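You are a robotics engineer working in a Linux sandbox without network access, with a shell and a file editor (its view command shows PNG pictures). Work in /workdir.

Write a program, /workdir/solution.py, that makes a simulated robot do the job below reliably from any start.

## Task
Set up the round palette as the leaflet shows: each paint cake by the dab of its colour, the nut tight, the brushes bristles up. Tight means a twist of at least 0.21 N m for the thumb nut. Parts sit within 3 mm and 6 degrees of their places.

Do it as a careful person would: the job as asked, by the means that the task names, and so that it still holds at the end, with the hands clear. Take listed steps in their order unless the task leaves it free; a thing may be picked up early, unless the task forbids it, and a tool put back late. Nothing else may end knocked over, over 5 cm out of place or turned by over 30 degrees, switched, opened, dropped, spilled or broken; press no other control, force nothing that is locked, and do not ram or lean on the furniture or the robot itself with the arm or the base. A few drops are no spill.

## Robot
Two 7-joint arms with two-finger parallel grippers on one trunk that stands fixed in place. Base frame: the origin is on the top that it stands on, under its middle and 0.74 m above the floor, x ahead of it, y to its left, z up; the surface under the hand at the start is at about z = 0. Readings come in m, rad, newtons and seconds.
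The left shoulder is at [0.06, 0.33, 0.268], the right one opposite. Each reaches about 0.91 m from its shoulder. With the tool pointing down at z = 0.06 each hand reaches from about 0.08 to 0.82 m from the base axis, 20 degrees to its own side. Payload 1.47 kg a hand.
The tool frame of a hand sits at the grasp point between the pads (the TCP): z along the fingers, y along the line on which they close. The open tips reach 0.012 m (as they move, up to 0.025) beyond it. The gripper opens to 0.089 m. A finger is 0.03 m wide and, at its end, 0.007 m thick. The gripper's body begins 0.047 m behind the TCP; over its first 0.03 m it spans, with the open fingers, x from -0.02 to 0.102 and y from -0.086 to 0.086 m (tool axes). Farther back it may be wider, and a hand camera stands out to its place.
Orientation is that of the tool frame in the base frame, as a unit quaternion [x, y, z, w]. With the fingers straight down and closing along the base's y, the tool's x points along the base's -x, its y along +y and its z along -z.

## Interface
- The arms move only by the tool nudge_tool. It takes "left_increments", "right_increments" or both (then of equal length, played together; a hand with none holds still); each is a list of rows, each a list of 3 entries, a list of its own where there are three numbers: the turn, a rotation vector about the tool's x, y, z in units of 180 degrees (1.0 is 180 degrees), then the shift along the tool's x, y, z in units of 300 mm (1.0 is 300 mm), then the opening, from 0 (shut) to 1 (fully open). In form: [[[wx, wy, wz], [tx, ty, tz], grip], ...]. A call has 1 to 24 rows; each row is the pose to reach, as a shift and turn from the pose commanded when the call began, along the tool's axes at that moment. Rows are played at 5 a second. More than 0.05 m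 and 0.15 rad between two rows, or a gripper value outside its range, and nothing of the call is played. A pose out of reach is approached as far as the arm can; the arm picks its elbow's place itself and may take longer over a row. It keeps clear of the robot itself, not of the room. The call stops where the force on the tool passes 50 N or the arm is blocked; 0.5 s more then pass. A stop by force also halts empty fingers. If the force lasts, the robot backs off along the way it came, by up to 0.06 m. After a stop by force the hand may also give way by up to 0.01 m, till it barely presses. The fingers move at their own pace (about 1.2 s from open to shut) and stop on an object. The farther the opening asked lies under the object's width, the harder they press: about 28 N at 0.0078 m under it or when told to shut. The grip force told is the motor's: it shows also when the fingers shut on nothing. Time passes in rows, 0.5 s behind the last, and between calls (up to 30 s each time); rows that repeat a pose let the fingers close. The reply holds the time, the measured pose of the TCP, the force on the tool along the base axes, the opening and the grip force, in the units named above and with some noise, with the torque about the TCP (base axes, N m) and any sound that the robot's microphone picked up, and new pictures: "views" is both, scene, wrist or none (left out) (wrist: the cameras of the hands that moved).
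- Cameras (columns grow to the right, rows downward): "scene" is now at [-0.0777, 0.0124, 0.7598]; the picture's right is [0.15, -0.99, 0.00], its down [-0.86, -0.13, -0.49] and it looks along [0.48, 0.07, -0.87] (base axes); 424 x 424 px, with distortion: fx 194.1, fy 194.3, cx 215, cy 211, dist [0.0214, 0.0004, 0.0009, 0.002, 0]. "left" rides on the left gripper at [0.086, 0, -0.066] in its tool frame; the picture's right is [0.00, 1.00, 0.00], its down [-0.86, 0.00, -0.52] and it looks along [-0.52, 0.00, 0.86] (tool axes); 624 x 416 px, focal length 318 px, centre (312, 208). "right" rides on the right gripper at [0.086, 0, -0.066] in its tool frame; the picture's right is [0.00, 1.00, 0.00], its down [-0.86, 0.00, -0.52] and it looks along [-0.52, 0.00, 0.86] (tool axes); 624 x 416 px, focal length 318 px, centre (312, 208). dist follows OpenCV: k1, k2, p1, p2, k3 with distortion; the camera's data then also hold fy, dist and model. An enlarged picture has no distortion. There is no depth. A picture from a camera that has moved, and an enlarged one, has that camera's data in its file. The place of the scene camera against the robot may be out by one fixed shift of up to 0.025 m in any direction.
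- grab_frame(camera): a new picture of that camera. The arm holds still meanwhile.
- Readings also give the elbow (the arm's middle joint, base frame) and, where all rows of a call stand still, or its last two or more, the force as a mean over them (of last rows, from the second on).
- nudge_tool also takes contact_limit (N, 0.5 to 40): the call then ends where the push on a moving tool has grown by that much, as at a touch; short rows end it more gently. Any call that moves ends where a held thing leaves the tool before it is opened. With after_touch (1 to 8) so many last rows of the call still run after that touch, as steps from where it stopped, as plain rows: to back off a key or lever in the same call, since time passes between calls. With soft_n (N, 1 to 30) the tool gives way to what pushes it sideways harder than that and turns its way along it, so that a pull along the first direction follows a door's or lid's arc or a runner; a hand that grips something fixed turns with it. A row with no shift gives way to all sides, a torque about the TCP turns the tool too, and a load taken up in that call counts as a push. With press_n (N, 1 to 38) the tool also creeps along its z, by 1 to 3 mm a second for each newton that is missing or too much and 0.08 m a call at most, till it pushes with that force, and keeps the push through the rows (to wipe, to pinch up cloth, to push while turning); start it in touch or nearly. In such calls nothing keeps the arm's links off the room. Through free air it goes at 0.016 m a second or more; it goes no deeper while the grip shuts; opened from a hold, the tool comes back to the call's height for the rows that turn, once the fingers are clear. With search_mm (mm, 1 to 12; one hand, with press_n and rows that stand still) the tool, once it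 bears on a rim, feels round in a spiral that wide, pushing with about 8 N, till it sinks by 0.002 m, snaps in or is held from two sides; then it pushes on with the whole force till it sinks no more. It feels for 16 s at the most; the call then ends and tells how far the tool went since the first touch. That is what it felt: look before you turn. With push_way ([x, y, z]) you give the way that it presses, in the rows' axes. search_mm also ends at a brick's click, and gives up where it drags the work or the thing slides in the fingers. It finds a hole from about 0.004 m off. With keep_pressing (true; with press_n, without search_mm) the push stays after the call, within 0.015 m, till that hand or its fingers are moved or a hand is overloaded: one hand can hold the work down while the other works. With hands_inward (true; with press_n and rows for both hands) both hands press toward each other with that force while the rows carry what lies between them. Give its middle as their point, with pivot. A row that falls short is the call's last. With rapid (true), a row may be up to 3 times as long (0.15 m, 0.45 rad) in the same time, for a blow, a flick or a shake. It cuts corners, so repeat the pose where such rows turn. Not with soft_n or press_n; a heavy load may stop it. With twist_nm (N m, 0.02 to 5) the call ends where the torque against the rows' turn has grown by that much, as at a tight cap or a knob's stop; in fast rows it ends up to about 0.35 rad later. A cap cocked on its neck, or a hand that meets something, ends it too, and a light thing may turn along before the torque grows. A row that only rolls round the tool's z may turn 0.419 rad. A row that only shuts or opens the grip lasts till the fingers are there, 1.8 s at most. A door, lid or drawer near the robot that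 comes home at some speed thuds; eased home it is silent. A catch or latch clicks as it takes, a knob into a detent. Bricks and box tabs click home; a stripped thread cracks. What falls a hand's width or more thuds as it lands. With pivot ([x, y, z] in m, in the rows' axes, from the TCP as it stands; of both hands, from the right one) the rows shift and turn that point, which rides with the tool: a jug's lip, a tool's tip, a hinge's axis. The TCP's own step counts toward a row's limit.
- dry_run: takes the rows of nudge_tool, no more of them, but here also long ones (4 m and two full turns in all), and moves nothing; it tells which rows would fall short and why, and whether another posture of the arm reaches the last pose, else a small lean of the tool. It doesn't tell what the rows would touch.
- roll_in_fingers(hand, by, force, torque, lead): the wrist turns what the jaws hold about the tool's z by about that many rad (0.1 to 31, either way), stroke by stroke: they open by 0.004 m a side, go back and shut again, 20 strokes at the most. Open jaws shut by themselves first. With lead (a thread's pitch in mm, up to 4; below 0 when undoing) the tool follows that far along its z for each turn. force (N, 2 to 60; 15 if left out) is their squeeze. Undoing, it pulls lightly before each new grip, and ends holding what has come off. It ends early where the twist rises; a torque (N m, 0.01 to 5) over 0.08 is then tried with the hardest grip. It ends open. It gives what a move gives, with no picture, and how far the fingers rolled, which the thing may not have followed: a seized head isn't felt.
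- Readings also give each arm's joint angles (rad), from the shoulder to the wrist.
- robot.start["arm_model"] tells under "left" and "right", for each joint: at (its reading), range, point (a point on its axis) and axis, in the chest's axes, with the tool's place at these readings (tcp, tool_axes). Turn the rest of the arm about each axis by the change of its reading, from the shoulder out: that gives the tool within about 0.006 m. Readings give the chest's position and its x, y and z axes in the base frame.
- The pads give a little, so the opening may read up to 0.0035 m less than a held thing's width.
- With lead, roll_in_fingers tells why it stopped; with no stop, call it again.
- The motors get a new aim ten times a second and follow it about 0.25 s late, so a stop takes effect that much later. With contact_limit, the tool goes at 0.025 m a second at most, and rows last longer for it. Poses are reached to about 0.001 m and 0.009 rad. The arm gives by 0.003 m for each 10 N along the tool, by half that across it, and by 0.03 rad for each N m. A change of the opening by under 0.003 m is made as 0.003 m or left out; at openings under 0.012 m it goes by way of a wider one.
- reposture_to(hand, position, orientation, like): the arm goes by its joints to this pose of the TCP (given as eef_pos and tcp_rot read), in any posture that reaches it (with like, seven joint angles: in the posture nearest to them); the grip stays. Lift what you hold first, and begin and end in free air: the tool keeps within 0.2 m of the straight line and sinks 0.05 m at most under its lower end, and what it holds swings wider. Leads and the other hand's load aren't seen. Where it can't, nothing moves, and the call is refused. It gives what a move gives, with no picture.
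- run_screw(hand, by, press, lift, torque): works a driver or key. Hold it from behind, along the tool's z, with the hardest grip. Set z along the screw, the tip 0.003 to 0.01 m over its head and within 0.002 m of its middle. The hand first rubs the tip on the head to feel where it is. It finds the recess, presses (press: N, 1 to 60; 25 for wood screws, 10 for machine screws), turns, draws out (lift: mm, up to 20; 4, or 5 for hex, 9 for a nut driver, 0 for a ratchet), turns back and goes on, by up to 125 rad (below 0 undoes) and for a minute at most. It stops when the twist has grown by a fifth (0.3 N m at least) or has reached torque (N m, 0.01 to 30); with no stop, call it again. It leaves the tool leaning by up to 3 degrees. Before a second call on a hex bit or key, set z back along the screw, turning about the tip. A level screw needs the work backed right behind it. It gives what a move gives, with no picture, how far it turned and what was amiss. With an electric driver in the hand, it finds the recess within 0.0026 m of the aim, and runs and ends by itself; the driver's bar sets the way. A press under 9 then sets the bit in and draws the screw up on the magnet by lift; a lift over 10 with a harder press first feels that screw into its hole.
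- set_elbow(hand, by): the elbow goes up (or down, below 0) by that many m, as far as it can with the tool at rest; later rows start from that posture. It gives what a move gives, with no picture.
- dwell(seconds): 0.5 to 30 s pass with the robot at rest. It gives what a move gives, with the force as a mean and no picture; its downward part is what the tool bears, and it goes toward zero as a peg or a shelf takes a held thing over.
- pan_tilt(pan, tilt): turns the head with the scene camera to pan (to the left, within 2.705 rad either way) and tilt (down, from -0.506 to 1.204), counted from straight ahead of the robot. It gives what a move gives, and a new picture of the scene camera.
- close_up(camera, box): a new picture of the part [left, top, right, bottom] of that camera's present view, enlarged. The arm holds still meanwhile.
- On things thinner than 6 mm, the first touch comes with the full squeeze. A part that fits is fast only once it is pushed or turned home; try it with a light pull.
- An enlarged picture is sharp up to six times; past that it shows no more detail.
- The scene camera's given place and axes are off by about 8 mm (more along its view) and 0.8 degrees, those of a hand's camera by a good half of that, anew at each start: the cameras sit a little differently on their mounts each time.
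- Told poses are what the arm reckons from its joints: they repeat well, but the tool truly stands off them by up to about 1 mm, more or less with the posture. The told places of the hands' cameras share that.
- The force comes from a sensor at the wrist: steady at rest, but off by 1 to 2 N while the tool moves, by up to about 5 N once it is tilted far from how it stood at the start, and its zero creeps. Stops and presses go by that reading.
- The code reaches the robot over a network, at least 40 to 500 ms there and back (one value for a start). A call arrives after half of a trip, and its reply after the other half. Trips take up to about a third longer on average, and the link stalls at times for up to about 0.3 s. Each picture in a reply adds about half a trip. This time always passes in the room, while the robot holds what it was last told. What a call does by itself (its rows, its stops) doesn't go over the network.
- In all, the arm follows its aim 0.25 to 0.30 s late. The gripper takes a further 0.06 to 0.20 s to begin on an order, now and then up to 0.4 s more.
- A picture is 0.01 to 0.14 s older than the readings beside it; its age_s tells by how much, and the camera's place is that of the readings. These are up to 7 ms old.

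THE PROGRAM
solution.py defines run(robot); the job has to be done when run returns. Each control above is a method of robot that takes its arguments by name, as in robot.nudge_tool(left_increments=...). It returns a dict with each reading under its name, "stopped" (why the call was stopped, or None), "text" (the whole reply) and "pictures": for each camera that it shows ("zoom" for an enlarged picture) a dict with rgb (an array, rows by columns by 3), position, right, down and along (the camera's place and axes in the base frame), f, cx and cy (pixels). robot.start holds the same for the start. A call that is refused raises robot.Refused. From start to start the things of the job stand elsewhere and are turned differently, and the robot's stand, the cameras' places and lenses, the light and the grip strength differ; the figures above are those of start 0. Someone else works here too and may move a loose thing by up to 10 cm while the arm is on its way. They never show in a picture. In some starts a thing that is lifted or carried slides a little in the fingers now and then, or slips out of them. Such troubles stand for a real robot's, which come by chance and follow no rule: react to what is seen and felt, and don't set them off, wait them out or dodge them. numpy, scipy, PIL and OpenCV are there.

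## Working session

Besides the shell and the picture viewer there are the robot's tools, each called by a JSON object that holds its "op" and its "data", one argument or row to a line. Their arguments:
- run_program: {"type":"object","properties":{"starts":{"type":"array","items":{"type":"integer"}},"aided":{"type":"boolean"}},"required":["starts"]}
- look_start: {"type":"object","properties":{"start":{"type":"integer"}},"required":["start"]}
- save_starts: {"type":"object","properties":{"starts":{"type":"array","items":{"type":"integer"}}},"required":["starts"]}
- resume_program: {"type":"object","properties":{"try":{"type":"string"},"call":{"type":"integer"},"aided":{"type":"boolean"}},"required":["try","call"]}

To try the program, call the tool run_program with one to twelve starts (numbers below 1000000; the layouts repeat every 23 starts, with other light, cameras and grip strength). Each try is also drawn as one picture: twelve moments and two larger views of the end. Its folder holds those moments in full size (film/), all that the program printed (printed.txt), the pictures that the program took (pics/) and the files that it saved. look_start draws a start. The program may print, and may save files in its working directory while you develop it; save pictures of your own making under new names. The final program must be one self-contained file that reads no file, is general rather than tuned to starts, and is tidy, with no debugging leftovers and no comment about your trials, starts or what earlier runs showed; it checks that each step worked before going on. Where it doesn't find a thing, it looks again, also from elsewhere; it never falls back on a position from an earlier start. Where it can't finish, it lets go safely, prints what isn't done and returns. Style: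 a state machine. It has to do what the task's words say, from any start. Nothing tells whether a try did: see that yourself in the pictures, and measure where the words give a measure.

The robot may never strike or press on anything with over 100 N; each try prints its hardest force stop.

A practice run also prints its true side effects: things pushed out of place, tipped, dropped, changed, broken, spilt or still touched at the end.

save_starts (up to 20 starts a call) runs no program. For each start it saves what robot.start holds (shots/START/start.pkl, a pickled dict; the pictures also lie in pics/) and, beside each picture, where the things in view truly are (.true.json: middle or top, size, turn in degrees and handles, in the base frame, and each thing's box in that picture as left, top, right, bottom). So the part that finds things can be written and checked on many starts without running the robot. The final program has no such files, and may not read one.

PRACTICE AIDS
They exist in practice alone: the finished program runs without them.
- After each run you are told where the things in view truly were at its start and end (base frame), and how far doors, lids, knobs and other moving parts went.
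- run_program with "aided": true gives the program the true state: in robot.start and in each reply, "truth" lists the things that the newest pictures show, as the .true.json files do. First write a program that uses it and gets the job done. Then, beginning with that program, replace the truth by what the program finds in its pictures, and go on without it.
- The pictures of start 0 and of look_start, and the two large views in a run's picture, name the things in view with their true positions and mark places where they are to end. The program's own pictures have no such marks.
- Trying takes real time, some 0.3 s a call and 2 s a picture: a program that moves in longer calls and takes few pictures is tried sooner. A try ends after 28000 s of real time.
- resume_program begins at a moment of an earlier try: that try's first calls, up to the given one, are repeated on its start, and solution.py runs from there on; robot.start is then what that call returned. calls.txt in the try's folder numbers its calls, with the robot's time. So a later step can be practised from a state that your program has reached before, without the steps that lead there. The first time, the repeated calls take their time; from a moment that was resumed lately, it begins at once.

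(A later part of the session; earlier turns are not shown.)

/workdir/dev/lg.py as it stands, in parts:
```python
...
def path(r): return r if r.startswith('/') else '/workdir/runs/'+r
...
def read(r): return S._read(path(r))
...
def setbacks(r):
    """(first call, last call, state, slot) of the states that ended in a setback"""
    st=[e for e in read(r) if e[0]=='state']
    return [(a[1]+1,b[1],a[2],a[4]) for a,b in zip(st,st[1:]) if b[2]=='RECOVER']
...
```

{"op": "run_program", "data": {
  "starts": [46,47,48,49,50,51,52,53,54,55,56,57],
  "aided": true
}}

```text
start 46: the program ran to its end; ended at 1007 s after 509 calls; force stops 0; side effects: none; picture: runs/025_start46/film.png
truly, at the start (base frame, m): palette dish middle [0.388, 0.033, 0.05], turned -98.0 degrees; yellow paint cake middle [0.39, 0.241, 0.01], turned 20.0 degrees; orange paint cake middle [0.125, 0.108, 0.01], turned -143.0 degrees; red paint cake middle [0.234, -0.248, 0.01], turned 59.0 degrees; pink paint cake middle [0.324, -0.257, 0.01], turned -90.0 degrees; purple paint cake middle [0.489, -0.209, 0.01], turned -101.0 degrees; blue paint cake middle [0.288, -0.181, 0.01], turned -101.0 degrees; teal paint cake middle [0.375, 0.304, 0.01], turned 174.0 degrees; green paint cake middle [0.189, -0.081, 0.01], turned -164.0 degrees; beige paint cake middle [0.201, 0.273, 0.01], turned -155.0 degrees; brown paint cake middle [0.283, 0.315, 0.01], turned -99.0 degrees; grey paint cake middle [0.36, -0.165, 0.01], turned -113.0 degrees; black paint cake middle [0.196, 0.174, 0.01], turned -94.0 degrees; brush plate middle [0.571, 0.358, 0.007], turned -165.0 degrees; brush plate middle [0.489, 0.334, 0.007], turned -82.0 degrees; spacer sleeve middle [0.418, -0.185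, 0.025], turned 86.0 degrees
truly, at the end (base frame, m): palette dish middle [0.388, 0.033, 0.05], turned -98.0 degrees; yellow paint cake middle [0.482, 0.02, 0.022], turned -28.0 degrees; orange paint cake middle [0.463, -0.025, 0.022], turned -151.0 degrees; red paint cake middle [0.424, -0.055, 0.022], turned -148.0 degrees; pink paint cake middle [0.375, -0.062, 0.022], turned -33.0 degrees; purple paint cake middle [0.329, -0.043, 0.022], turned -71.0 degrees; blue paint cake middle [0.3, -0.003, 0.022], turned 173.0 degrees; teal paint cake middle [0.293, 0.045, 0.022], turned -35.0 degrees; green paint cake middle [0.312, 0.091, 0.022], turned 28.0 degrees; beige paint cake middle [0.352, 0.121, 0.022], turned -137.0 degrees; brown paint cake middle [0.401, 0.127, 0.022], turned -132.0 degrees; grey paint cake middle [0.446, 0.108, 0.022], turned -40.0 degrees; black paint cake middle [0.476, 0.069, 0.022], turned 157.0 degrees; brush plate middle [0.388, 0.033, 0.083], turned -8.0 degrees; brush plate middle [0.388, 0.033, 0.019], turned -98.0 degrees; class brush middle [0.262, 0.435, 0.018], turned -113.0 degrees
DROP pink paint cake
grasp: the pink paint cake has left the fingers
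DROP beige paint cake
grasp: the beige paint cake has left the fingers
DROP spacer sleeve
grasp: the spacer sleeve has left the fingers
grasp: the fingers have not got the thumb nut
DROP thumb nut
grasp: the thumb nut has left the fingers
grasp: the thumb nut is not where it was
approach: the thumb nut is not where it was
approach: the thumb nut is not where it was
DEV STOP
calls 509 sim 1007 real 1271 cpu 174

start 47: the program ran to its end; ended at 1255 s after 600 calls; force stops 0; side effects: none; picture: runs/025_start47/film.png
truly, at the start (base frame, m): palette dish middle [0.32, 0.084, 0.05], turned -82.0 degrees; yellow paint cake middle [0.396, 0.284, 0.01], turned -80.0 degrees; orange paint cake middle [0.11, 0.161, 0.01], turned -78.0 degrees; red paint cake middle [0.227, -0.205, 0.01], turned -59.0 degrees; pink paint cake middle [0.296, -0.209, 0.01], turned -108.0 degrees; purple paint cake middle [0.362, -0.218, 0.01], turned -45.0 degrees; blue paint cake middle [0.317, -0.139, 0.01], turned -65.0 degrees; teal paint cake middle [0.363, 0.363, 0.01], turned -104.0 degrees; green paint cake middle [0.083, -0.154, 0.01], turned 169.0 degrees; beige paint cake middle [0.164, 0.362, 0.01], turned 57.0 degrees; brown paint cake middle [0.177, 0.288, 0.01], turned 70.0 degrees; grey paint cake middle [0.395, -0.133, 0.01], turned -57.0 degrees; black paint cake middle [0.307, 0.299, 0.01], turned -94.0 degrees; brush plate middle [0.519, 0.087, 0.007], turned 91.0 degrees; brush plate middle [0.485, 0.336, 0.007], turned -22.0 degrees; spacer sleeve middle [0.233, -0.144, 0.025], turned 143.0 degrees
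truly, at the end (base frame, m): palette dish middle [0.32, 0.084, 0.05], turned -82.0 degrees; yellow paint cake middle [0.414, 0.098, 0.022], turned -91.0 degrees; orange paint cake middle [0.409, 0.049, 0.022], turned -92.0 degrees; red paint cake middle [0.379, 0.01, 0.022], turned 93.0 degrees; pink paint cake middle [0.334, -0.009, 0.022], turned -98.0 degrees; purple paint cake middle [0.285, -0.004, 0.022], turned -104.0 degrees; blue paint cake middle [0.245, 0.026, 0.022], turned 4.0 degrees; teal paint cake middle [0.226, 0.07, 0.022], turned 64.0 degrees; green paint cake middle [0.232, 0.119, 0.022], turned 172.0 degrees; beige paint cake middle [0.261, 0.159, 0.022], turned 65.0 degrees; brown paint cake middle [0.306, 0.179, 0.022], turned 101.0 degrees; grey paint cake middle [0.355, 0.173, 0.022], turned -172.0 degrees; black paint cake middle [0.394, 0.144, 0.022], turned 35.0 degrees; brush plate middle [0.32, 0.084, 0.019], turned -172.0 degrees; brush plate middle [0.32, 0.084, 0.083], turned 8.0 degrees; spacer sleeve middle [0.32, 0.084, 0.051], turned -129.0 degrees
DROP purple paint cake
grasp: the purple paint cake has left the fingers
DROP grey paint cake
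grasp: the grey paint cake has left the fingers
DROP brush plate
grasp: the brush plate has left the fingers
DROP brush
grasp: the brush has left the fingers
the palette is set up
calls 600 sim 1255 real 1668 cpu 90

start 48: the program ran to its end; ended at 1194 s after 635 calls; force stops 0; side effects: none; picture: runs/025_start48/film.png
truly, at the start (base frame, m): palette dish middle [0.35, 0.08, 0.05], turned -90.0 degrees; yellow paint cake middle [0.379, 0.273, 0.01], turned -160.0 degrees; orange paint cake middle [0.138, 0.101, 0.01], turned 179.0 degrees; red paint cake middle [0.083, -0.14, 0.01], turned -20.0 degrees; pink paint cake middle [0.32, -0.206, 0.01], turned 149.0 degrees; purple paint cake middle [0.468, -0.115, 0.01], turned 98.0 degrees; blue paint cake middle [0.252, -0.108, 0.01], turned 164.0 degrees; teal paint cake middle [0.459, 0.357, 0.01], turned -109.0 degrees; green paint cake middle [0.171, -0.124, 0.01], turned 85.0 degrees; beige paint cake middle [0.198, 0.259, 0.01], turned -154.0 degrees; brown paint cake middle [0.35, 0.36, 0.01], turned -142.0 degrees; grey paint cake middle [0.317, -0.132, 0.01], turned -64.0 degrees; black paint cake middle [0.278, 0.285, 0.01], turned 167.0 degrees; brush plate middle [0.453, 0.273, 0.007], turned 16.0 degrees; brush plate middle [0.611, 0.432, 0.007], turned 152.0 degrees; spacer sleeve middle [0.097, 0.013, 0.025], turned -177.0 degrees
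truly, at the end (base frame, m): palette dish middle [0.35, 0.079, 0.05], turned -90.0 degrees; yellow paint cake middle [0.445, 0.08, 0.022], turned -161.0 degrees; orange paint cake middle [0.433, 0.032, 0.022], turned -118.0 degrees; red paint cake middle [0.398, -0.002, 0.022], turned -59.0 degrees; pink paint cake middle [0.351, -0.015, 0.022], turned -12.0 degrees; purple paint cake middle [0.303, -0.002, 0.022], turned -145.0 degrees; blue paint cake middle [0.267, 0.032, 0.022], turned 83.0 degrees; teal paint cake middle [0.255, 0.08, 0.022], turned 71.0 degrees; green paint cake middle [0.267, 0.127, 0.022], turned -96.0 degrees; beige paint cake middle [0.302, 0.162, 0.022], turned -91.0 degrees; brown paint cake middle [0.35, 0.175, 0.022], turned -28.0 degrees; grey paint cake middle [0.397, 0.162, 0.022], turned -123.0 degrees; black paint cake middle [0.432, 0.128, 0.022], turned 126.0 degrees; brush plate middle [0.35, 0.08, 0.019], turned 0.0 degrees; brush plate middle [0.35, 0.079, 0.083], turned -179.0 degrees; spacer sleeve middle [0.349, 0.08, 0.051], turned 1.0 degrees
grasp: the fingers have not got the red paint cake
DROP brown paint cake
grasp: the brown paint cake has left the fingers
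DROP beige paint cake
grasp: the beige paint cake has left the fingers
DROP spacer sleeve
grasp: the spacer sleeve has left the fingers
DROP thumb nut
grasp: the thumb nut has left the fingers
DROP brush
grasp: the brush has left the fingers
the palette is set up
calls 635 sim 1194 real 1589 cpu 106

start 49: the program ran to its end; ended at 894 s after 462 calls; force stops 0; side effects: none; picture: runs/025_start49/film.png
truly, at the start (base frame, m): palette dish middle [0.344, 0.176, 0.05], turned -89.0 degrees; yellow paint cake middle [0.453, 0.354, 0.01], turned -73.0 degrees; orange paint cake middle [0.162, 0.358, 0.01], turned -113.0 degrees; red paint cake middle [0.135, -0.155, 0.01], turned 81.0 degrees; pink paint cake middle [0.145, 0.024, 0.01], turned -45.0 degrees; purple paint cake middle [0.375, -0.087, 0.01], turned -107.0 degrees; blue paint cake middle [0.309, -0.006, 0.01], turned -78.0 degrees; teal paint cake middle [0.382, 0.353, 0.01], turned 180.0 degrees; green paint cake middle [0.191, -0.068, 0.01], turned 19.0 degrees; beige paint cake middle [0.092, 0.424, 0.01], turned -137.0 degrees; brown paint cake middle [0.268, 0.434, 0.01], turned -86.0 degrees; grey paint cake middle [0.369, -0.002, 0.01], turned -101.0 degrees; black paint cake middle [0.262, 0.371, 0.01], turned -116.0 degrees; brush plate middle [0.359, 0.428, 0.007], turned -135.0 degrees; brush plate middle [0.497, 0.505, 0.007], turned 139.0 degrees; spacer sleeve middle [0.457, -0.076, 0.025], turned -62.0 degrees
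truly, at the end (base frame, m): palette dish middle [0.344, 0.176, 0.05], turned -89.0 degrees; yellow paint cake middle [0.439, 0.177, 0.022], turned -92.0 degrees; orange paint cake middle [0.428, 0.13, 0.022], turned -113.0 degrees; red paint cake middle [0.393, 0.095, 0.022], turned -146.0 degrees; pink paint cake middle [0.346, 0.08, 0.022], turned -85.0 degrees; purple paint cake middle [0.298, 0.092, 0.022], turned -47.0 degrees; blue paint cake middle [0.262, 0.126, 0.022], turned 120.0 degrees; teal paint cake middle [0.249, 0.174, 0.022], turned 154.0 degrees; green paint cake middle [0.261, 0.221, 0.022], turned 61.0 degrees; beige paint cake middle [0.295, 0.257, 0.022], turned 164.0 degrees; brown paint cake middle [0.342, 0.271, 0.022], turned 138.0 degrees; grey paint cake middle [0.39, 0.259, 0.022], turned 24.0 degrees; black paint cake middle [0.425, 0.225, 0.022], turned 88.0 degrees; brush plate middle [0.344, 0.176, 0.083], turned -179.0 degrees; brush plate middle [0.344, 0.176, 0.019], turned 91.0 degrees; spacer sleeve middle [0.344, 0.176, 0.051], turned 128.0 degrees
DROP red paint cake
grasp: the red paint cake has left the fingers
DROP teal paint cake
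grasp: the teal paint cake has left the fingers
approach: the spacer sleeve is not where it was
DROP thumb nut
grasp: the thumb nut has left the fingers
approach: the left arm cannot get to where it is wanted
approach: the left arm cannot get to where it is wanted
approach: the left arm cannot get to where it is wanted
approach: the left arm cannot get to where it is wanted
DEV STOP
calls 462 sim 894 real 1097 cpu 92

start 50: the program ran to its end; ended at 2619 s after 1285 calls; force stops 0; side effects: none; picture: runs/025_start50/film.png
truly, at the start (base frame, m): palette dish middle [0.3, -0.27, 0.05], turned -90.0 degrees; yellow paint cake middle [0.321, -0.075, 0.01], turned -81.0 degrees; orange paint cake middle [0.166, -0.09, 0.01], turned 108.0 degrees; red paint cake middle [0.113, -0.455, 0.01], turned 145.0 degrees; pink paint cake middle [0.327, -0.472, 0.01], turned -95.0 degrees; purple paint cake middle [0.258, -0.525, 0.01], turned 180.0 degrees; blue paint cake middle [0.262, -0.459, 0.01], turned -93.0 degrees; teal paint cake middle [0.341, 0.008, 0.01], turned -117.0 degrees; green paint cake middle [0.18, -0.475, 0.01], turned -95.0 degrees; beige paint cake middle [0.025, -0.092, 0.01], turned -18.0 degrees; brown paint cake middle [0.183, -0.011, 0.01], turned -118.0 degrees; grey paint cake middle [0.397, -0.46, 0.01], turned 30.0 degrees; black paint cake middle [0.251, -0.07, 0.01], turned -98.0 degrees; brush plate middle [0.419, -0.08, 0.007], turned -165.0 degrees; brush plate middle [0.561, 0.071, 0.007], turned 16.0 degrees; spacer sleeve middle [0.469, -0.151, 0.025], turned 160.0 degrees
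truly, at the end (base frame, m): palette dish middle [0.3, -0.27, 0.05], turned -90.0 degrees; yellow paint cake middle [0.395, -0.27, 0.022], turned 159.0 degrees; orange paint cake middle [0.383, -0.318, 0.022], turned 51.0 degrees; red paint cake middle [0.347, -0.353, 0.022], turned 160.0 degrees; pink paint cake middle [0.299, -0.365, 0.022], turned -155.0 degrees; purple paint cake middle [0.252, -0.352, 0.022], turned 142.0 degrees; blue paint cake middle [0.217, -0.317, 0.022], turned 167.0 degrees; teal paint cake middle [0.204, -0.27, 0.022], turned -40.0 degrees; green paint cake middle [0.217, -0.222, 0.022], turned -76.0 degrees; beige paint cake middle [0.252, -0.188, 0.022], turned -137.0 degrees; brown paint cake middle [0.299, -0.175, 0.022], turned 30.0 degrees; grey paint cake middle [0.347, -0.188, 0.022], turned 29.0 degrees; black paint cake middle [0.382, -0.223, 0.022], turned -18.0 degrees; brush plate middle [0.426, -0.079, 0.007], turned -170.0 degrees; brush plate middle [0.299, -0.27, 0.019], turned -180.0 degrees; spacer sleeve middle [0.468, -0.151, 0.025], turned 154.0 degrees
DROP red paint cake
grasp: the red paint cake has left the fingers
DROP brown paint cake
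grasp: the brown paint cake has left the fingers
DROP brush plate
grasp: the brush plate has left the fingers
DROP spacer sleeve
grasp: the spacer sleeve has left the fingers
search: the spacer sleeve is not to be found
search: the spacer sleeve is not to be found
search: the spacer sleeve is not to be found
search: the spacer sleeve is not to be found
search: the spacer sleeve is not to be found
DEV STOP
calls 1285 sim 2618 real 3113 cpu 623

start 51: the program ran to its end; ended at 1180 s after 620 calls; force stops 0; side effects: none; picture: runs/025_start51/film.png
truly, at the start (base frame, m): palette dish middle [0.389, 0.166, 0.05], turned -88.0 degrees; yellow paint cake middle [0.391, 0.364, 0.01], turned -79.0 degrees; red paint cake middle [0.257, -0.029, 0.01], turned -75.0 degrees; pink paint cake middle [0.29, -0.127, 0.01], turned -128.0 degrees; purple paint cake middle [0.382, -0.069, 0.01], turned -105.0 degrees; blue paint cake middle [0.314, -0.011, 0.01], turned -90.0 degrees; teal paint cake middle [0.379, 0.428, 0.01], turned -98.0 degrees; green paint cake middle [0.119, 0.024, 0.01], turned -82.0 degrees; brown paint cake middle [0.31, 0.433, 0.01], turned -97.0 degrees; grey paint cake middle [0.403, -0.01, 0.01], turned -89.0 degrees; black paint cake middle [0.329, 0.353, 0.01], turned -95.0 degrees; brush plate middle [0.49, 0.356, 0.007], turned 96.0 degrees; brush plate middle [0.487, 0.457, 0.007], turned -59.0 degrees; spacer sleeve middle [0.164, -0.05, 0.025], turned 146.0 degrees; class brush middle [0.345, 0.586, 0.018], turned -84.0 degrees; class brush middle [0.35, 0.541, 0.018], turned -84.0 degrees
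truly, at the end (base frame, m): palette dish middle [0.389, 0.166, 0.05], turned -88.0 degrees; yellow paint cake middle [0.484, 0.169, 0.022], turned -117.0 degrees; orange paint cake middle [0.473, 0.121, 0.022], turned 88.0 degrees; red paint cake middle [0.439, 0.086, 0.022], turned 48.0 degrees; pink paint cake middle [0.392, 0.071, 0.022], turned -65.0 degrees; purple paint cake middle [0.344, 0.082, 0.022], turned 137.0 degrees; blue paint cake middle [0.308, 0.116, 0.022], turned 129.0 degrees; teal paint cake middle [0.295, 0.163, 0.022], turned -115.0 degrees; green paint cake middle [0.305, 0.211, 0.022], turned -58.0 degrees; beige paint cake middle [0.338, 0.247, 0.022], turned 27.0 degrees; brown paint cake middle [0.386, 0.261, 0.022], turned -146.0 degrees; grey paint cake middle [0.434, 0.25, 0.022], turned 4.0 degrees; black paint cake middle [0.47, 0.217, 0.022], turned -111.0 degrees; brush plate middle [0.389, 0.166, 0.083], turned -178.0 degrees; brush plate middle [0.389, 0.166, 0.019], turned -88.0 degrees; spacer sleeve middle [0.389, 0.166, 0.051], turned 19.0 degrees
DROP brown paint cake
grasp: the brown paint cake has left the fingers
DROP beige paint cake
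grasp: the beige paint cake has left the fingers
DROP brush plate
grasp: the brush plate has left the fingers
DROP spacer sleeve
grasp: the spacer sleeve has left the fingers
grasp: the left hand was stopped: stopped in row 6 (left hand): the held thing left the tool; the commanded pose is now the measured one
DROP brush
grasp: the brush has left the fingers
the palette is set up
calls 620 sim 1180 real 1518 cpu 101

start 52: the program ran to its end; ended at 561 s after 343 calls; force stops 0; side effects: pa brown is still touched; picture: runs/025_start52/film.png
truly, at the start (base frame, m): palette dish middle [0.35, 0.08, 0.05], turned -90.0 degrees; yellow paint cake middle [0.404, 0.286, 0.01], turned -92.0 degrees; orange paint cake middle [0.251, 0.261, 0.01], turned -132.0 degrees; red paint cake middle [0.149, -0.167, 0.01], turned 20.0 degrees; pink paint cake middle [0.231, -0.209, 0.01], turned -77.0 degrees; purple paint cake middle [0.358, -0.187, 0.01], turned -97.0 degrees; blue paint cake middle [0.363, -0.094, 0.01], turned -90.0 degrees; teal paint cake middle [0.396, 0.352, 0.01], turned -28.0 degrees; green paint cake middle [0.194, -0.101, 0.01], turned 170.0 degrees; beige paint cake middle [0.082, 0.216, 0.01], turned -106.0 degrees; brown paint cake middle [0.311, 0.376, 0.01], turned 46.0 degrees; grey paint cake middle [0.455, -0.121, 0.01], turned 84.0 degrees; black paint cake middle [0.316, 0.281, 0.01], turned -87.0 degrees; brush plate middle [0.496, 0.295, 0.007], turned 33.0 degrees; brush plate middle [0.562, 0.395, 0.007], turned 30.0 degrees; spacer sleeve middle [0.517, -0.119, 0.025], turned 96.0 degrees
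truly, at the end (base frame, m): palette dish middle [0.35, 0.08, 0.05], turned -90.0 degrees; yellow paint cake middle [0.445, 0.079, 0.022], turned 149.0 degrees; orange paint cake middle [0.433, 0.032, 0.022], turned -52.0 degrees; red paint cake middle [0.397, -0.002, 0.022], turned 139.0 degrees; pink paint cake middle [0.35, -0.016, 0.022], turned 64.0 degrees; purple paint cake middle [0.302, -0.003, 0.022], turned -42.0 degrees; blue paint cake middle [0.267, 0.032, 0.022], turned -31.0 degrees; teal paint cake middle [0.254, 0.08, 0.022], turned -148.0 degrees; green paint cake middle [0.268, 0.128, 0.022], turned -96.0 degrees; beige paint cake middle [0.082, 0.216, 0.01], turned -106.0 degrees; brown paint cake middle [0.505, 0.369, 0.392], turned 118.0 degrees; grey paint cake middle [0.398, 0.162, 0.022], turned 85.0 degrees; black paint cake middle [0.433, 0.127, 0.022], turned 93.0 degrees; brush plate middle [0.496, 0.295, 0.007], turned 33.0 degrees; brush plate middle [0.562, 0.395, 0.007], turned 30.0 degrees; spacer sleeve middle [0.517, -0.119, 0.025], turned 96.0 degrees
DROP grey paint cake
grasp: the grey paint cake has left the fingers
DROP brown paint cake
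grasp: the brown paint cake has left the fingers
set_down: the left arm cannot get to where it is wanted
carry: the left arm cannot get to where it is wanted
carry: the left arm cannot get to where it is wanted
carry: the left arm cannot get to where it is wanted
set_down: the left arm cannot get to where it is wanted
DEV STOP
calls 343 sim 560 real 754 cpu 65

start 53: the program ran to its end; ended at 2161 s after 1099 calls; force stops 0; side effects: none; picture: runs/025_start53/film.png
truly, at the start (base frame, m): palette dish middle [0.343, 0.067, 0.05], turned -91.0 degrees; yellow paint cake middle [0.364, 0.281, 0.01], turned -83.0 degrees; orange paint cake middle [0.152, 0.204, 0.01], turned 140.0 degrees; red paint cake middle [0.218, -0.192, 0.01], turned -80.0 degrees; pink paint cake middle [0.442, -0.215, 0.01], turned -89.0 degrees; purple paint cake middle [0.362, -0.21, 0.01], turned 174.0 degrees; blue paint cake middle [0.239, -0.113, 0.01], turned -68.0 degrees; teal paint cake middle [0.439, 0.319, 0.01], turned -80.0 degrees; green paint cake middle [0.113, -0.018, 0.01], turned 84.0 degrees; beige paint cake middle [0.205, 0.405, 0.01], turned 158.0 degrees; brown paint cake middle [0.224, 0.246, 0.01], turned 75.0 degrees; grey paint cake middle [0.421, -0.122, 0.01], turned -78.0 degrees; black paint cake middle [0.282, 0.342, 0.01], turned -113.0 degrees; brush plate middle [0.57, 0.346, 0.007], turned -99.0 degrees; brush plate middle [0.52, 0.477, 0.007], turned -4.0 degrees; spacer sleeve middle [0.514, -0.018, 0.025], turned 100.0 degrees
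truly, at the end (base frame, m): palette dish middle [0.344, 0.067, 0.05], turned -91.0 degrees; yellow paint cake middle [0.439, 0.066, 0.022], turned 117.0 degrees; orange paint cake middle [0.425, 0.018, 0.022], turned 157.0 degrees; red paint cake middle [0.39, -0.016, 0.022], turned 139.0 degrees; pink paint cake middle [0.342, -0.028, 0.022], turned -50.0 degrees; purple paint cake middle [0.295, -0.014, 0.022], turned -112.0 degrees; blue paint cake middle [0.26, 0.021, 0.022], turned 87.0 degrees; teal paint cake middle [0.248, 0.069, 0.022], turned 160.0 degrees; green paint cake middle [0.262, 0.116, 0.022], turned 41.0 degrees; beige paint cake middle [0.298, 0.15, 0.022], turned 178.0 degrees; brown paint cake middle [0.346, 0.162, 0.022], turned 154.0 degrees; grey paint cake middle [0.392, 0.148, 0.022], turned -51.0 degrees; black paint cake middle [0.427, 0.113, 0.022], turned -171.0 degrees; brush plate middle [0.57, 0.346, 0.007], turned -99.0 degrees; brush plate middle [0.344, 0.067, 0.019], turned 179.0 degrees; spacer sleeve middle [0.514, -0.019, 0.025], turned 88.0 degrees
DROP orange paint cake
grasp: the orange paint cake has left the fingers
DROP grey paint cake
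grasp: the grey paint cake has left the fingers
DROP spacer sleeve
grasp: the spacer sleeve has left the fingers
search: the spacer sleeve is not to be found
search: the spacer sleeve is not to be found
search: the spacer sleeve is not to be found
search: the spacer sleeve is not to be found
search: the spacer sleeve is not to be found
DEV STOP
calls 1099 sim 2161 real 2538 cpu 541

start 54: the program ran to its end; ended at 2857 s after 1502 calls; force stops 0; side effects: none; picture: runs/025_start54/film.png
truly, at the start (base frame, m): palette dish middle [0.386, 0.079, 0.05], turned -90.0 degrees; yellow paint cake middle [0.368, 0.287, 0.01], turned -89.0 degrees; orange paint cake middle [0.09, 0.089, 0.01], turned 103.0 degrees; red paint cake middle [0.161, -0.189, 0.01], turned 52.0 degrees; pink paint cake middle [0.258, -0.201, 0.01], turned 73.0 degrees; purple paint cake middle [0.45, -0.144, 0.01], turned -65.0 degrees; blue paint cake middle [0.264, -0.127, 0.01], turned -88.0 degrees; teal paint cake middle [0.393, 0.365, 0.01], turned -88.0 degrees; green paint cake middle [0.196, -0.089, 0.01], turned -35.0 degrees; beige paint cake middle [0.195, 0.28, 0.01], turned 167.0 degrees; brown paint cake middle [0.247, 0.357, 0.01], turned -29.0 degrees; grey paint cake middle [0.365, -0.133, 0.01], turned -75.0 degrees; black paint cake middle [0.3, 0.272, 0.01], turned -93.0 degrees; brush plate middle [0.458, 0.284, 0.007], turned -71.0 degrees; brush plate middle [0.615, 0.343, 0.007], turned -4.0 degrees; spacer sleeve middle [0.481, -0.23, 0.025], turned -56.0 degrees
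truly, at the end (base frame, m): palette dish middle [0.386, 0.078, 0.05], turned -91.0 degrees; yellow paint cake middle [0.481, 0.077, 0.022], turned 50.0 degrees; orange paint cake middle [0.468, 0.029, 0.022], turned -47.0 degrees; red paint cake middle [0.431, -0.005, 0.022], turned 14.0 degrees; pink paint cake middle [0.385, -0.017, 0.022], turned -88.0 degrees; purple paint cake middle [0.337, -0.004, 0.022], turned 92.0 degrees; blue paint cake middle [0.303, 0.032, 0.022], turned 171.0 degrees; teal paint cake middle [0.29, 0.078, 0.022], turned 62.0 degrees; green paint cake middle [0.304, 0.126, 0.022], turned 5.0 degrees; beige paint cake middle [0.339, 0.161, 0.022], turned -134.0 degrees; brown paint cake middle [0.387, 0.173, 0.022], turned -49.0 degrees; grey paint cake middle [0.435, 0.16, 0.022], turned -156.0 degrees; black paint cake middle [0.469, 0.124, 0.022], turned -54.0 degrees; brush plate middle [0.386, 0.078, 0.019], turned -91.0 degrees; brush plate middle [0.624, 0.345, 0.007], turned -22.0 degrees; spacer sleeve middle [0.484, -0.23, 0.025], turned -55.0 degrees
DROP teal paint cake
grasp: the teal paint cake has left the fingers
DROP beige paint cake
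grasp: the beige paint cake has left the fingers
DROP brush plate
grasp: the brush plate has left the fingers
DROP spacer sleeve
grasp: the spacer sleeve has left the fingers
search: the spacer sleeve is not to be found
search: the spacer sleeve is not to be found
search: the spacer sleeve is not to be found
search: the spacer sleeve is not to be found
search: the spacer sleeve is not to be found
DEV STOP
calls 1502 sim 2857 real 3361 cpu 684

start 55: the program ran to its end; ended at 1493 s after 787 calls; force stops 0; side effects: none; picture: runs/025_start55/film.png
truly, at the start (base frame, m): palette dish middle [0.35, 0.18, 0.05], turned -90.0 degrees; yellow paint cake middle [0.381, 0.383, 0.01], turned -80.0 degrees; red paint cake middle [0.165, -0.065, 0.01], turned 29.0 degrees; pink paint cake middle [0.287, -0.075, 0.01], turned -100.0 degrees; purple paint cake middle [0.431, -0.092, 0.01], turned -151.0 degrees; blue paint cake middle [0.305, -0.008, 0.01], turned -89.0 degrees; teal paint cake middle [0.387, 0.45, 0.01], turned -82.0 degrees; green paint cake middle [0.211, 0.001, 0.01], turned -106.0 degrees; beige paint cake middle [0.184, 0.497, 0.01], turned 170.0 degrees; brown paint cake middle [0.244, 0.44, 0.01], turned 89.0 degrees; grey paint cake middle [0.417, -0.001, 0.01], turned -101.0 degrees; black paint cake middle [0.246, 0.38, 0.01], turned -96.0 degrees; brush plate middle [0.463, 0.369, 0.007], turned -169.0 degrees; brush plate middle [0.56, 0.441, 0.007], turned -4.0 degrees; spacer sleeve middle [0.104, 0.121, 0.025], turned -47.0 degrees; class brush middle [0.432, 0.562, 0.018], turned -106.0 degrees
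truly, at the end (base frame, m): palette dish middle [0.35, 0.18, 0.05], turned -90.0 degrees; yellow paint cake middle [0.446, 0.18, 0.022], turned -79.0 degrees; orange paint cake middle [0.433, 0.132, 0.022], turned -110.0 degrees; red paint cake middle [0.397, 0.097, 0.022], turned 120.0 degrees; pink paint cake middle [0.35, 0.084, 0.022], turned -22.0 degrees; purple paint cake middle [0.302, 0.097, 0.022], turned -19.0 degrees; blue paint cake middle [0.268, 0.133, 0.022], turned -87.0 degrees; teal paint cake middle [0.255, 0.18, 0.022], turned -84.0 degrees; green paint cake middle [0.268, 0.228, 0.022], turned -67.0 degrees; beige paint cake middle [0.303, 0.263, 0.022], turned 110.0 degrees; brown paint cake middle [0.35, 0.275, 0.022], turned -51.0 degrees; grey paint cake middle [0.398, 0.262, 0.022], turned 57.0 degrees; black paint cake middle [0.433, 0.227, 0.022], turned -176.0 degrees; brush plate middle [0.35, 0.18, 0.083], turned 180.0 degrees; brush plate middle [0.35, 0.18, 0.019], turned 180.0 degrees; spacer sleeve middle [0.351, 0.18, 0.051], turned -2.0 degrees
DROP red paint cake
grasp: the red paint cake has left the fingers
grasp: the fingers have not got the red paint cake
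DROP purple paint cake
grasp: the purple paint cake has left the fingers
DROP brush plate
grasp: the brush plate has left the fingers
DROP thumb nut
grasp: the thumb nut has left the fingers
search: the thumb nut is not to be found
search: the thumb nut is not to be found
carry: the left arm was stopped on its way: stopped (left hand): the held thing left the tool; the commanded pose is now the measured one
DEV STOP
calls 787 sim 1493 real 1881 cpu 316

start 56: the program ran to its end; ended at 1212 s after 647 calls; force stops 0; side effects: pa brush0 is still touched; picture: runs/025_start56/film.png
truly, at the start (base frame, m): palette dish middle [0.224, -0.01, 0.05], turned -90.0 degrees; yellow paint cake middle [0.402, 0.092, 0.01], turned -92.0 degrees; orange paint cake middle [0.153, 0.166, 0.01], turned -99.0 degrees; red paint cake middle [-0.012, -0.23, 0.01], turned 175.0 degrees; pink paint cake middle [0.234, -0.288, 0.01], turned 103.0 degrees; purple paint cake middle [0.311, -0.299, 0.01], turned -65.0 degrees; blue paint cake middle [0.228, -0.212, 0.01], turned -91.0 degrees; teal paint cake middle [0.403, 0.169, 0.01], turned 28.0 degrees; green paint cake middle [0.028, -0.167, 0.01], turned -54.0 degrees; beige paint cake middle [0.153, 0.247, 0.01], turned -99.0 degrees; brown paint cake middle [0.305, 0.234, 0.01], turned -103.0 degrees; grey paint cake middle [0.333, -0.196, 0.01], turned 36.0 degrees; black paint cake middle [0.245, 0.171, 0.01], turned -85.0 degrees; brush plate middle [0.442, 0.25, 0.007], turned -90.0 degrees; brush plate middle [-0.023, 0.209, 0.007], turned 90.0 degrees; spacer sleeve middle [0.43, -0.268, 0.025], turned 111.0 degrees
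truly, at the end (base frame, m): palette dish middle [0.224, -0.01, 0.05], turned -90.0 degrees; yellow paint cake middle [0.319, -0.01, 0.022], turned 48.0 degrees; orange paint cake middle [0.306, -0.058, 0.022], turned -100.0 degrees; red paint cake middle [0.271, -0.092, 0.022], turned -158.0 degrees; pink paint cake middle [0.224, -0.105, 0.022], turned 143.0 degrees; purple paint cake middle [0.177, -0.092, 0.022], turned 34.0 degrees; blue paint cake middle [0.141, -0.057, 0.022], turned -55.0 degrees; teal paint cake middle [0.129, -0.009, 0.022], turned 50.0 degrees; green paint cake middle [0.141, 0.038, 0.022], turned -35.0 degrees; beige paint cake middle [0.176, 0.073, 0.022], turned -36.0 degrees; brown paint cake middle [0.223, 0.086, 0.022], turned -143.0 degrees; grey paint cake middle [0.271, 0.073, 0.022], turned -83.0 degrees; black paint cake middle [0.306, 0.038, 0.022], turned -24.0 degrees; brush plate middle [0.224, -0.01, 0.019], turned 90.0 degrees; brush plate middle [0.224, -0.009, 0.083], turned -89.0 degrees; class brush middle [0.374, -0.009, 0.285], turned -89.0 degrees
approach: the right arm cannot get to where it is wanted
approach: the right arm cannot get to where it is wanted
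approach: the left arm cannot get to where it is wanted
approach: the left arm cannot get to where it is wanted
DROP teal paint cake
grasp: the teal paint cake has left the fingers
DROP black paint cake
grasp: the black paint cake has left the fingers
DROP brush plate
grasp: the brush plate has left the fingers
approach: the left arm cannot get to where it is wanted
approach: the left arm cannot get to where it is wanted
DROP thumb nut
grasp: the thumb nut has left the fingers
grasp: the thumb nut is not where it was
align: the dish is not where it was
insert: the thumb nut stopped -1.7 mm over its seat
DROP brush
grasp: the brush has left the fingers
set_down: the left arm cannot get to where it is wanted
set_down: the left arm cannot get to where it is wanted
set_down: the left arm cannot get to where it is wanted
set_down: the left arm cannot get to where it is wanted
set_down: the left arm cannot get to where it is wanted
set_down: the left arm cannot get to where it is wanted
DEV STOP
calls 647 sim 1212 real 1721 cpu 141

start 57: the program ran to its end; ended at 1019 s after 565 calls; force stops 0; side effects: none; picture: runs/025_start57/film.png
truly, at the start (base frame, m): palette dish middle [0.35, -0.22, 0.05], turned -90.0 degrees; yellow paint cake middle [0.37, -0.024, 0.01], turned -95.0 degrees; orange paint cake middle [0.191, -0.046, 0.01], turned -104.0 degrees; purple paint cake middle [0.497, -0.413, 0.01], turned -98.0 degrees; blue paint cake middle [0.316, -0.393, 0.01], turned 178.0 degrees; teal paint cake middle [0.394, 0.091, 0.01], turned 75.0 degrees; green paint cake middle [0.168, -0.327, 0.01], turned 5.0 degrees; beige paint cake middle [0.089, -0.082, 0.01], turned -63.0 degrees; brown paint cake middle [0.193, 0.034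, 0.01], turned -93.0 degrees; grey paint cake middle [0.419, -0.437, 0.01], turned -79.0 degrees; black paint cake middle [0.297, -0.015, 0.01], turned -70.0 degrees; brush plate middle [0.458, -0.023, 0.007], turned -104.0 degrees; brush plate middle [0.522, 0.078, 0.007], turned 178.0 degrees; spacer sleeve middle [0.522, -0.574, 0.025], turned 92.0 degrees; class brush middle [0.325, 0.204, 0.018], turned -99.0 degrees; class brush middle [0.318, 0.16, 0.018], turned -99.0 degrees
truly, at the end (base frame, m): palette dish middle [0.349, -0.22, 0.05], turned -90.0 degrees; yellow paint cake middle [0.445, -0.22, 0.022], turned -173.0 degrees; orange paint cake middle [0.431, -0.268, 0.022], turned 58.0 degrees; red paint cake middle [0.397, -0.303, 0.022], turned 3.0 degrees; pink paint cake middle [0.349, -0.316, 0.022], turned 163.0 degrees; purple paint cake middle [0.302, -0.303, 0.022], turned -76.0 degrees; blue paint cake middle [0.267, -0.268, 0.022], turned -62.0 degrees; teal paint cake middle [0.254, -0.22, 0.022], turned -123.0 degrees; green paint cake middle [0.267, -0.173, 0.022], turned 66.0 degrees; beige paint cake middle [0.301, -0.138, 0.022], turned -22.0 degrees; brown paint cake middle [0.349, -0.125, 0.022], turned -33.0 degrees; grey paint cake middle [0.397, -0.138, 0.022], turned -159.0 degrees; black paint cake middle [0.432, -0.173, 0.022], turned -90.0 degrees; brush plate middle [0.349, -0.22, 0.083], turned -90.0 degrees; brush plate middle [0.349, -0.22, 0.019], turned 0.0 degrees; spacer sleeve middle [0.35, -0.22, 0.051], turned 133.0 degrees
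DROP teal paint cake
grasp: the teal paint cake has left the fingers
DROP purple paint cake
grasp: the purple paint cake has left the fingers
DROP brush
grasp: the brush has left the fingers
the palette is set up
calls 565 sim 1019 real 1410 cpu 83
```

```bash
cd /workdir; python3 - <<'E'
import sys; sys.path[:0]=['/workdir/dev']
from lg import *
for s in (46,49,50,52,55,56):
    r=f'025_start{s}'; print(s,[(a,b,c[:5],d[:5]) for a,b,c,d in setbacks(r)])
    ref=[(e[1],e[4][:110]) for e in read(r) if e[0]=='refused']
    import collections
    print('   refused',len(ref),[(k,[n for n,t in ref if t==k][:12]) for k in dict.fromkeys(t for n,t in ref)])
E
```

```text
46 [(64, 69, 'GRASP', 'pink '), (293, 298, 'GRASP', 'beige'), (353, 358, 'GRASP', 'space'), (420, 422, 'GRASP', 'thumb'), (437, 443, 'GRASP', 'thumb'), (464, 467, 'SET_D', 'thumb'), (482, 482, 'GRASP', 'thumb'), (493, 495, 'APPRO', 'thumb'), (506, 508, 'APPRO', 'thumb')]
   refused 0 []
49 [(85, 90, 'GRASP', 'red p'), (180, 185, 'GRASP', 'teal '), (350, 353, 'APPRO', 'space'), (398, 403, 'GRASP', 'thumb'), (424, 428, 'SET_D', 'thumb'), (451, 452, 'APPRO', 'thumb'), (454, 455, 'APPRO', 'thumb'), (457, 458, 'APPRO', 'thumb'), (460, 461, 'APPRO', 'thumb')]
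   refused 4 [('it found no way there; nothing moved', [452, 455, 458, 461])]
50 [(82, 87, 'GRASP', 'red p'), (281, 286, 'GRASP', 'brown'), (346, 351, 'GRASP', 'brush'), (388, 393, 'GRASP', 'space'), (396, 584, 'SEARC', 'space'), (585, 748, 'SEARC', 'space'), (749, 959, 'SEARC', 'space'), (960, 1124, 'SEARC', 'space'), (1125, 1285, 'SEARC', 'space')]
   refused 5 [('it found no way there; nothing moved', [328, 329, 330, 879, 880])]
52 [(235, 240, 'GRASP', 'grey '), (278, 283, 'GRASP', 'brown'), (304, 310, 'SET_D', 'brown'), (313, 318, 'CARRY', 'brown'), (321, 326, 'CARRY', 'brown'), (329, 334, 'CARRY', 'brown'), (336, 342, 'SET_D', 'brown')]
   refused 30 [('it found no way there; nothing moved', [304, 305, 306, 307, 309, 310, 313, 314, 315, 316, 317, 318])]
55 [(81, 86, 'GRASP', 'red p'), (102, 104, 'GRASP', 'red p'), (225, 230, 'GRASP', 'purpl'), (341, 346, 'GRASP', 'brush'), (420, 425, 'GRASP', 'thumb'), (446, 450, 'SET_D', 'thumb'), (452, 608, 'SEARC', 'thumb'), (610, 740, 'SEARC', 'thumb'), (760, 760, 'CARRY', 'thumb'), (782, 786, 'SET_D', 'thumb')]
   refused 0 []
56 [(77, 77, 'APPRO', 'red p'), (79, 79, 'APPRO', 'red p'), (81, 83, 'APPRO', 'red p'), (84, 84, 'APPRO', 'red p'), (177, 182, 'GRASP', 'teal '), (255, 260, 'GRASP', 'black'), (353, 358, 'GRASP', 'brush'), (370, 370, 'APPRO', 'brush'), (412, 415, 'APPRO', 'brush'), (446, 451, 'GRASP', 'thumb'), (472, 477, 'SET_D', 'thumb'), (492, 492, 'GRASP', 'thumb'), (517, 517, 'ALIGN', 'thumb'), (526, 534, 'INSER', 'thumb'), (575, 580, 'GRASP', 'brush'), (630, 629, 'SET_D', 'brush'), (634, 633, 'SET_D', 'brush'), (638, 637, 'SET_D', 'brush'), (642, 641, 'SET_D', 'brush'), (644, 643, 'SET_D', 'brush'), (646, 645, 'SET_D', 'brush')]
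   refused 1 [('it found no way there; nothing moved', [415])]
```

```bash
cd /workdir; python3 dev/lg.py 025_start52 296 345 | cut -c1-150
```

```text
296 repos l   [420.0, 420.5, 199.9] F [-0.4, -0.6, 0.0] w 0.0517 0.0 
297 repos l   [329.2, 392.2, 155.6] F [0.4, -0.5, -0.2] w 0.0517 0.0 
298 pic left
299 nudge l 2r g51.8  [329.5, 391.8, 91.1] F [0.5, 0.0, 0.3] w 0.0517 0.0 
-- GRASP brown paint cake t=527
300 pic left
301 nudge l 2r g51.8 {'contact_limit': 5} [329.2, 392.0, 41.1] F [0.3, -0.1, 0.3] w 0.0517 0.1 
302 nudge l 1r g27.8  [329.2, 392.2, 41.2] F [-0.3, 0.1, 1.4] w 0.0376 25.2 
303 nudge l 6r g27.8  [329.3, 392.0, 155.5] F [-0.2, -0.1, -0.2] w 0.0376 25.3 
-- CARRY brown paint cake t=534
-- SET_DOWN brown paint cake t=534
304 reposture_to REFUSED it found no way there; nothing moved
305 reposture_to REFUSED it found no way there; nothing moved
306 reposture_to REFUSED it found no way there; nothing moved
307 reposture_to REFUSED it found no way there; nothing moved
308 repos l   [432.8, 389.5, 205.4] F [-0.6, -0.1, -0.8] w 0.0376 24.7 
309 reposture_to REFUSED it found no way there; nothing moved
310 reposture_to REFUSED it found no way there; nothing moved
-- RECOVER brown paint cake t=538
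311 nudge l 3r g27.8 {'contact_limit': 8} [433.1, 389.9, 219.7] F [-0.4, -0.3, -0.6] w 0.0376 25.1 
312 nudge l 1r g27.8 {'contact_limit': 16} [432.8, 389.8, 239.8] F [-0.5, -0.4, -0.4] w 0.0376 25.0 
-- CARRY brown paint cake t=542
313 reposture_to REFUSED it found no way there; nothing moved
314 reposture_to REFUSED it found no way there; nothing moved
315 reposture_to REFUSED it found no way there; nothing moved
316 reposture_to REFUSED it found no way there; nothing moved
317 reposture_to REFUSED it found no way there; nothing moved
318 reposture_to REFUSED it found no way there; nothing moved
-- RECOVER brown paint cake t=542
319 nudge l 3r g27.8 {'contact_limit': 8} [433.0, 389.7, 255.2] F [-0.5, -0.1, -0.5] w 0.0376 25.2 
320 nudge l 2r g27.8 {'contact_limit': 16} [432.8, 389.6, 274.8] F [-0.2, -0.5, -0.6] w 0.0376 25.4 
-- CARRY brown paint cake t=547
321 reposture_to REFUSED it found no way there; nothing moved
322 reposture_to REFUSED it found no way there; nothing moved
323 reposture_to REFUSED it found no way there; nothing moved
324 reposture_to REFUSED it found no way there; nothing moved
325 reposture_to REFUSED it found no way there; nothing moved
326 reposture_to REFUSED it found no way there; nothing moved
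-- RECOVER brown paint cake t=547
327 nudge l 4r g27.8 {'contact_limit': 8} [433.7, 390.2, 289.8] F [-0.7, -0.6, -0.4] w 0.0376 25.1 
328 nudge l 2r g27.8 {'contact_limit': 16} [432.5, 389.6, 310.0] F [-0.5, -0.1, -0.5] w 0.0376 24.9 
-- CARRY brown paint cake t=552
329 reposture_to REFUSED it found no way there; nothing moved
330 reposture_to REFUSED it found no way there; nothing moved
331 reposture_to REFUSED it found no way there; nothing moved
332 reposture_to REFUSED it found no way there; nothing moved
333 reposture_to REFUSED it found no way there; nothing moved
334 reposture_to REFUSED it found no way there; nothing moved
-- RECOVER brown paint cake t=552
335 nudge l 4r g27.8 {'contact_limit': 8} [432.9, 389.2, 324.8] F [-0.6, -0.4, -0.7] w 0.0376 24.8 
-- SET_DOWN brown paint cake t=556
336 reposture_to REFUSED it found no way there; nothing moved
337 reposture_to REFUSED it found no way there; nothing moved
338 repos l   [489.0, 373.9, 392.3] F [-0.8, -0.6, -0.4] w 0.0376 25.2 
339 reposture_to REFUSED it found no way there; nothing moved
340 reposture_to REFUSED it found no way there; nothing moved
341 reposture_to REFUSED it found no way there; nothing moved
342 reposture_to REFUSED it found no way there; nothing moved
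-- RECOVER brown paint cake t=558
343 nudge l 4r g27.8 {'contact_limit': 8} [489.2, 373.5, 407.4] F [-1.0, -0.8, -0.3] w 0.0376 25.0 
-- SET_DOWN brown paint cake t=560
```

```bash
cd /workdir; ls; ls src dev; wc -l src/*; cat dev/opt.txt
```

```text
__pycache__
dev
pics
runs
shots
solution.py
src
start0
dev:
__pycache__
bias.py
build.sh
collect.py
corr0.npy
drops.py
ends.py
exp.py
fake.py
geo.py
hook.py
ins.py
ld.py
lg.py
mont.py
opt.txt
plan.py
probe.py
routes.py
sub.py
v013.py
xl.py

src:
p1_base.py
p2_arm.py
p3_room.py
p4_view.py
p5_fit.py
p6a_find.py
p6b_seek.py
p7_eyes.py
p8_grip.py
p9_job.py
   363 src/p1_base.py
   246 src/p2_arm.py
   265 src/p3_room.py
   138 src/p4_view.py
   229 src/p5_fit.py
   192 src/p6a_find.py
    88 src/p6b_seek.py
   228 src/p7_eyes.py
    95 src/p8_grip.py
   422 src/p9_job.py
  2266 total
dict(setbacks=6, drops=(2,0.6,0.6,0.6,1))
```

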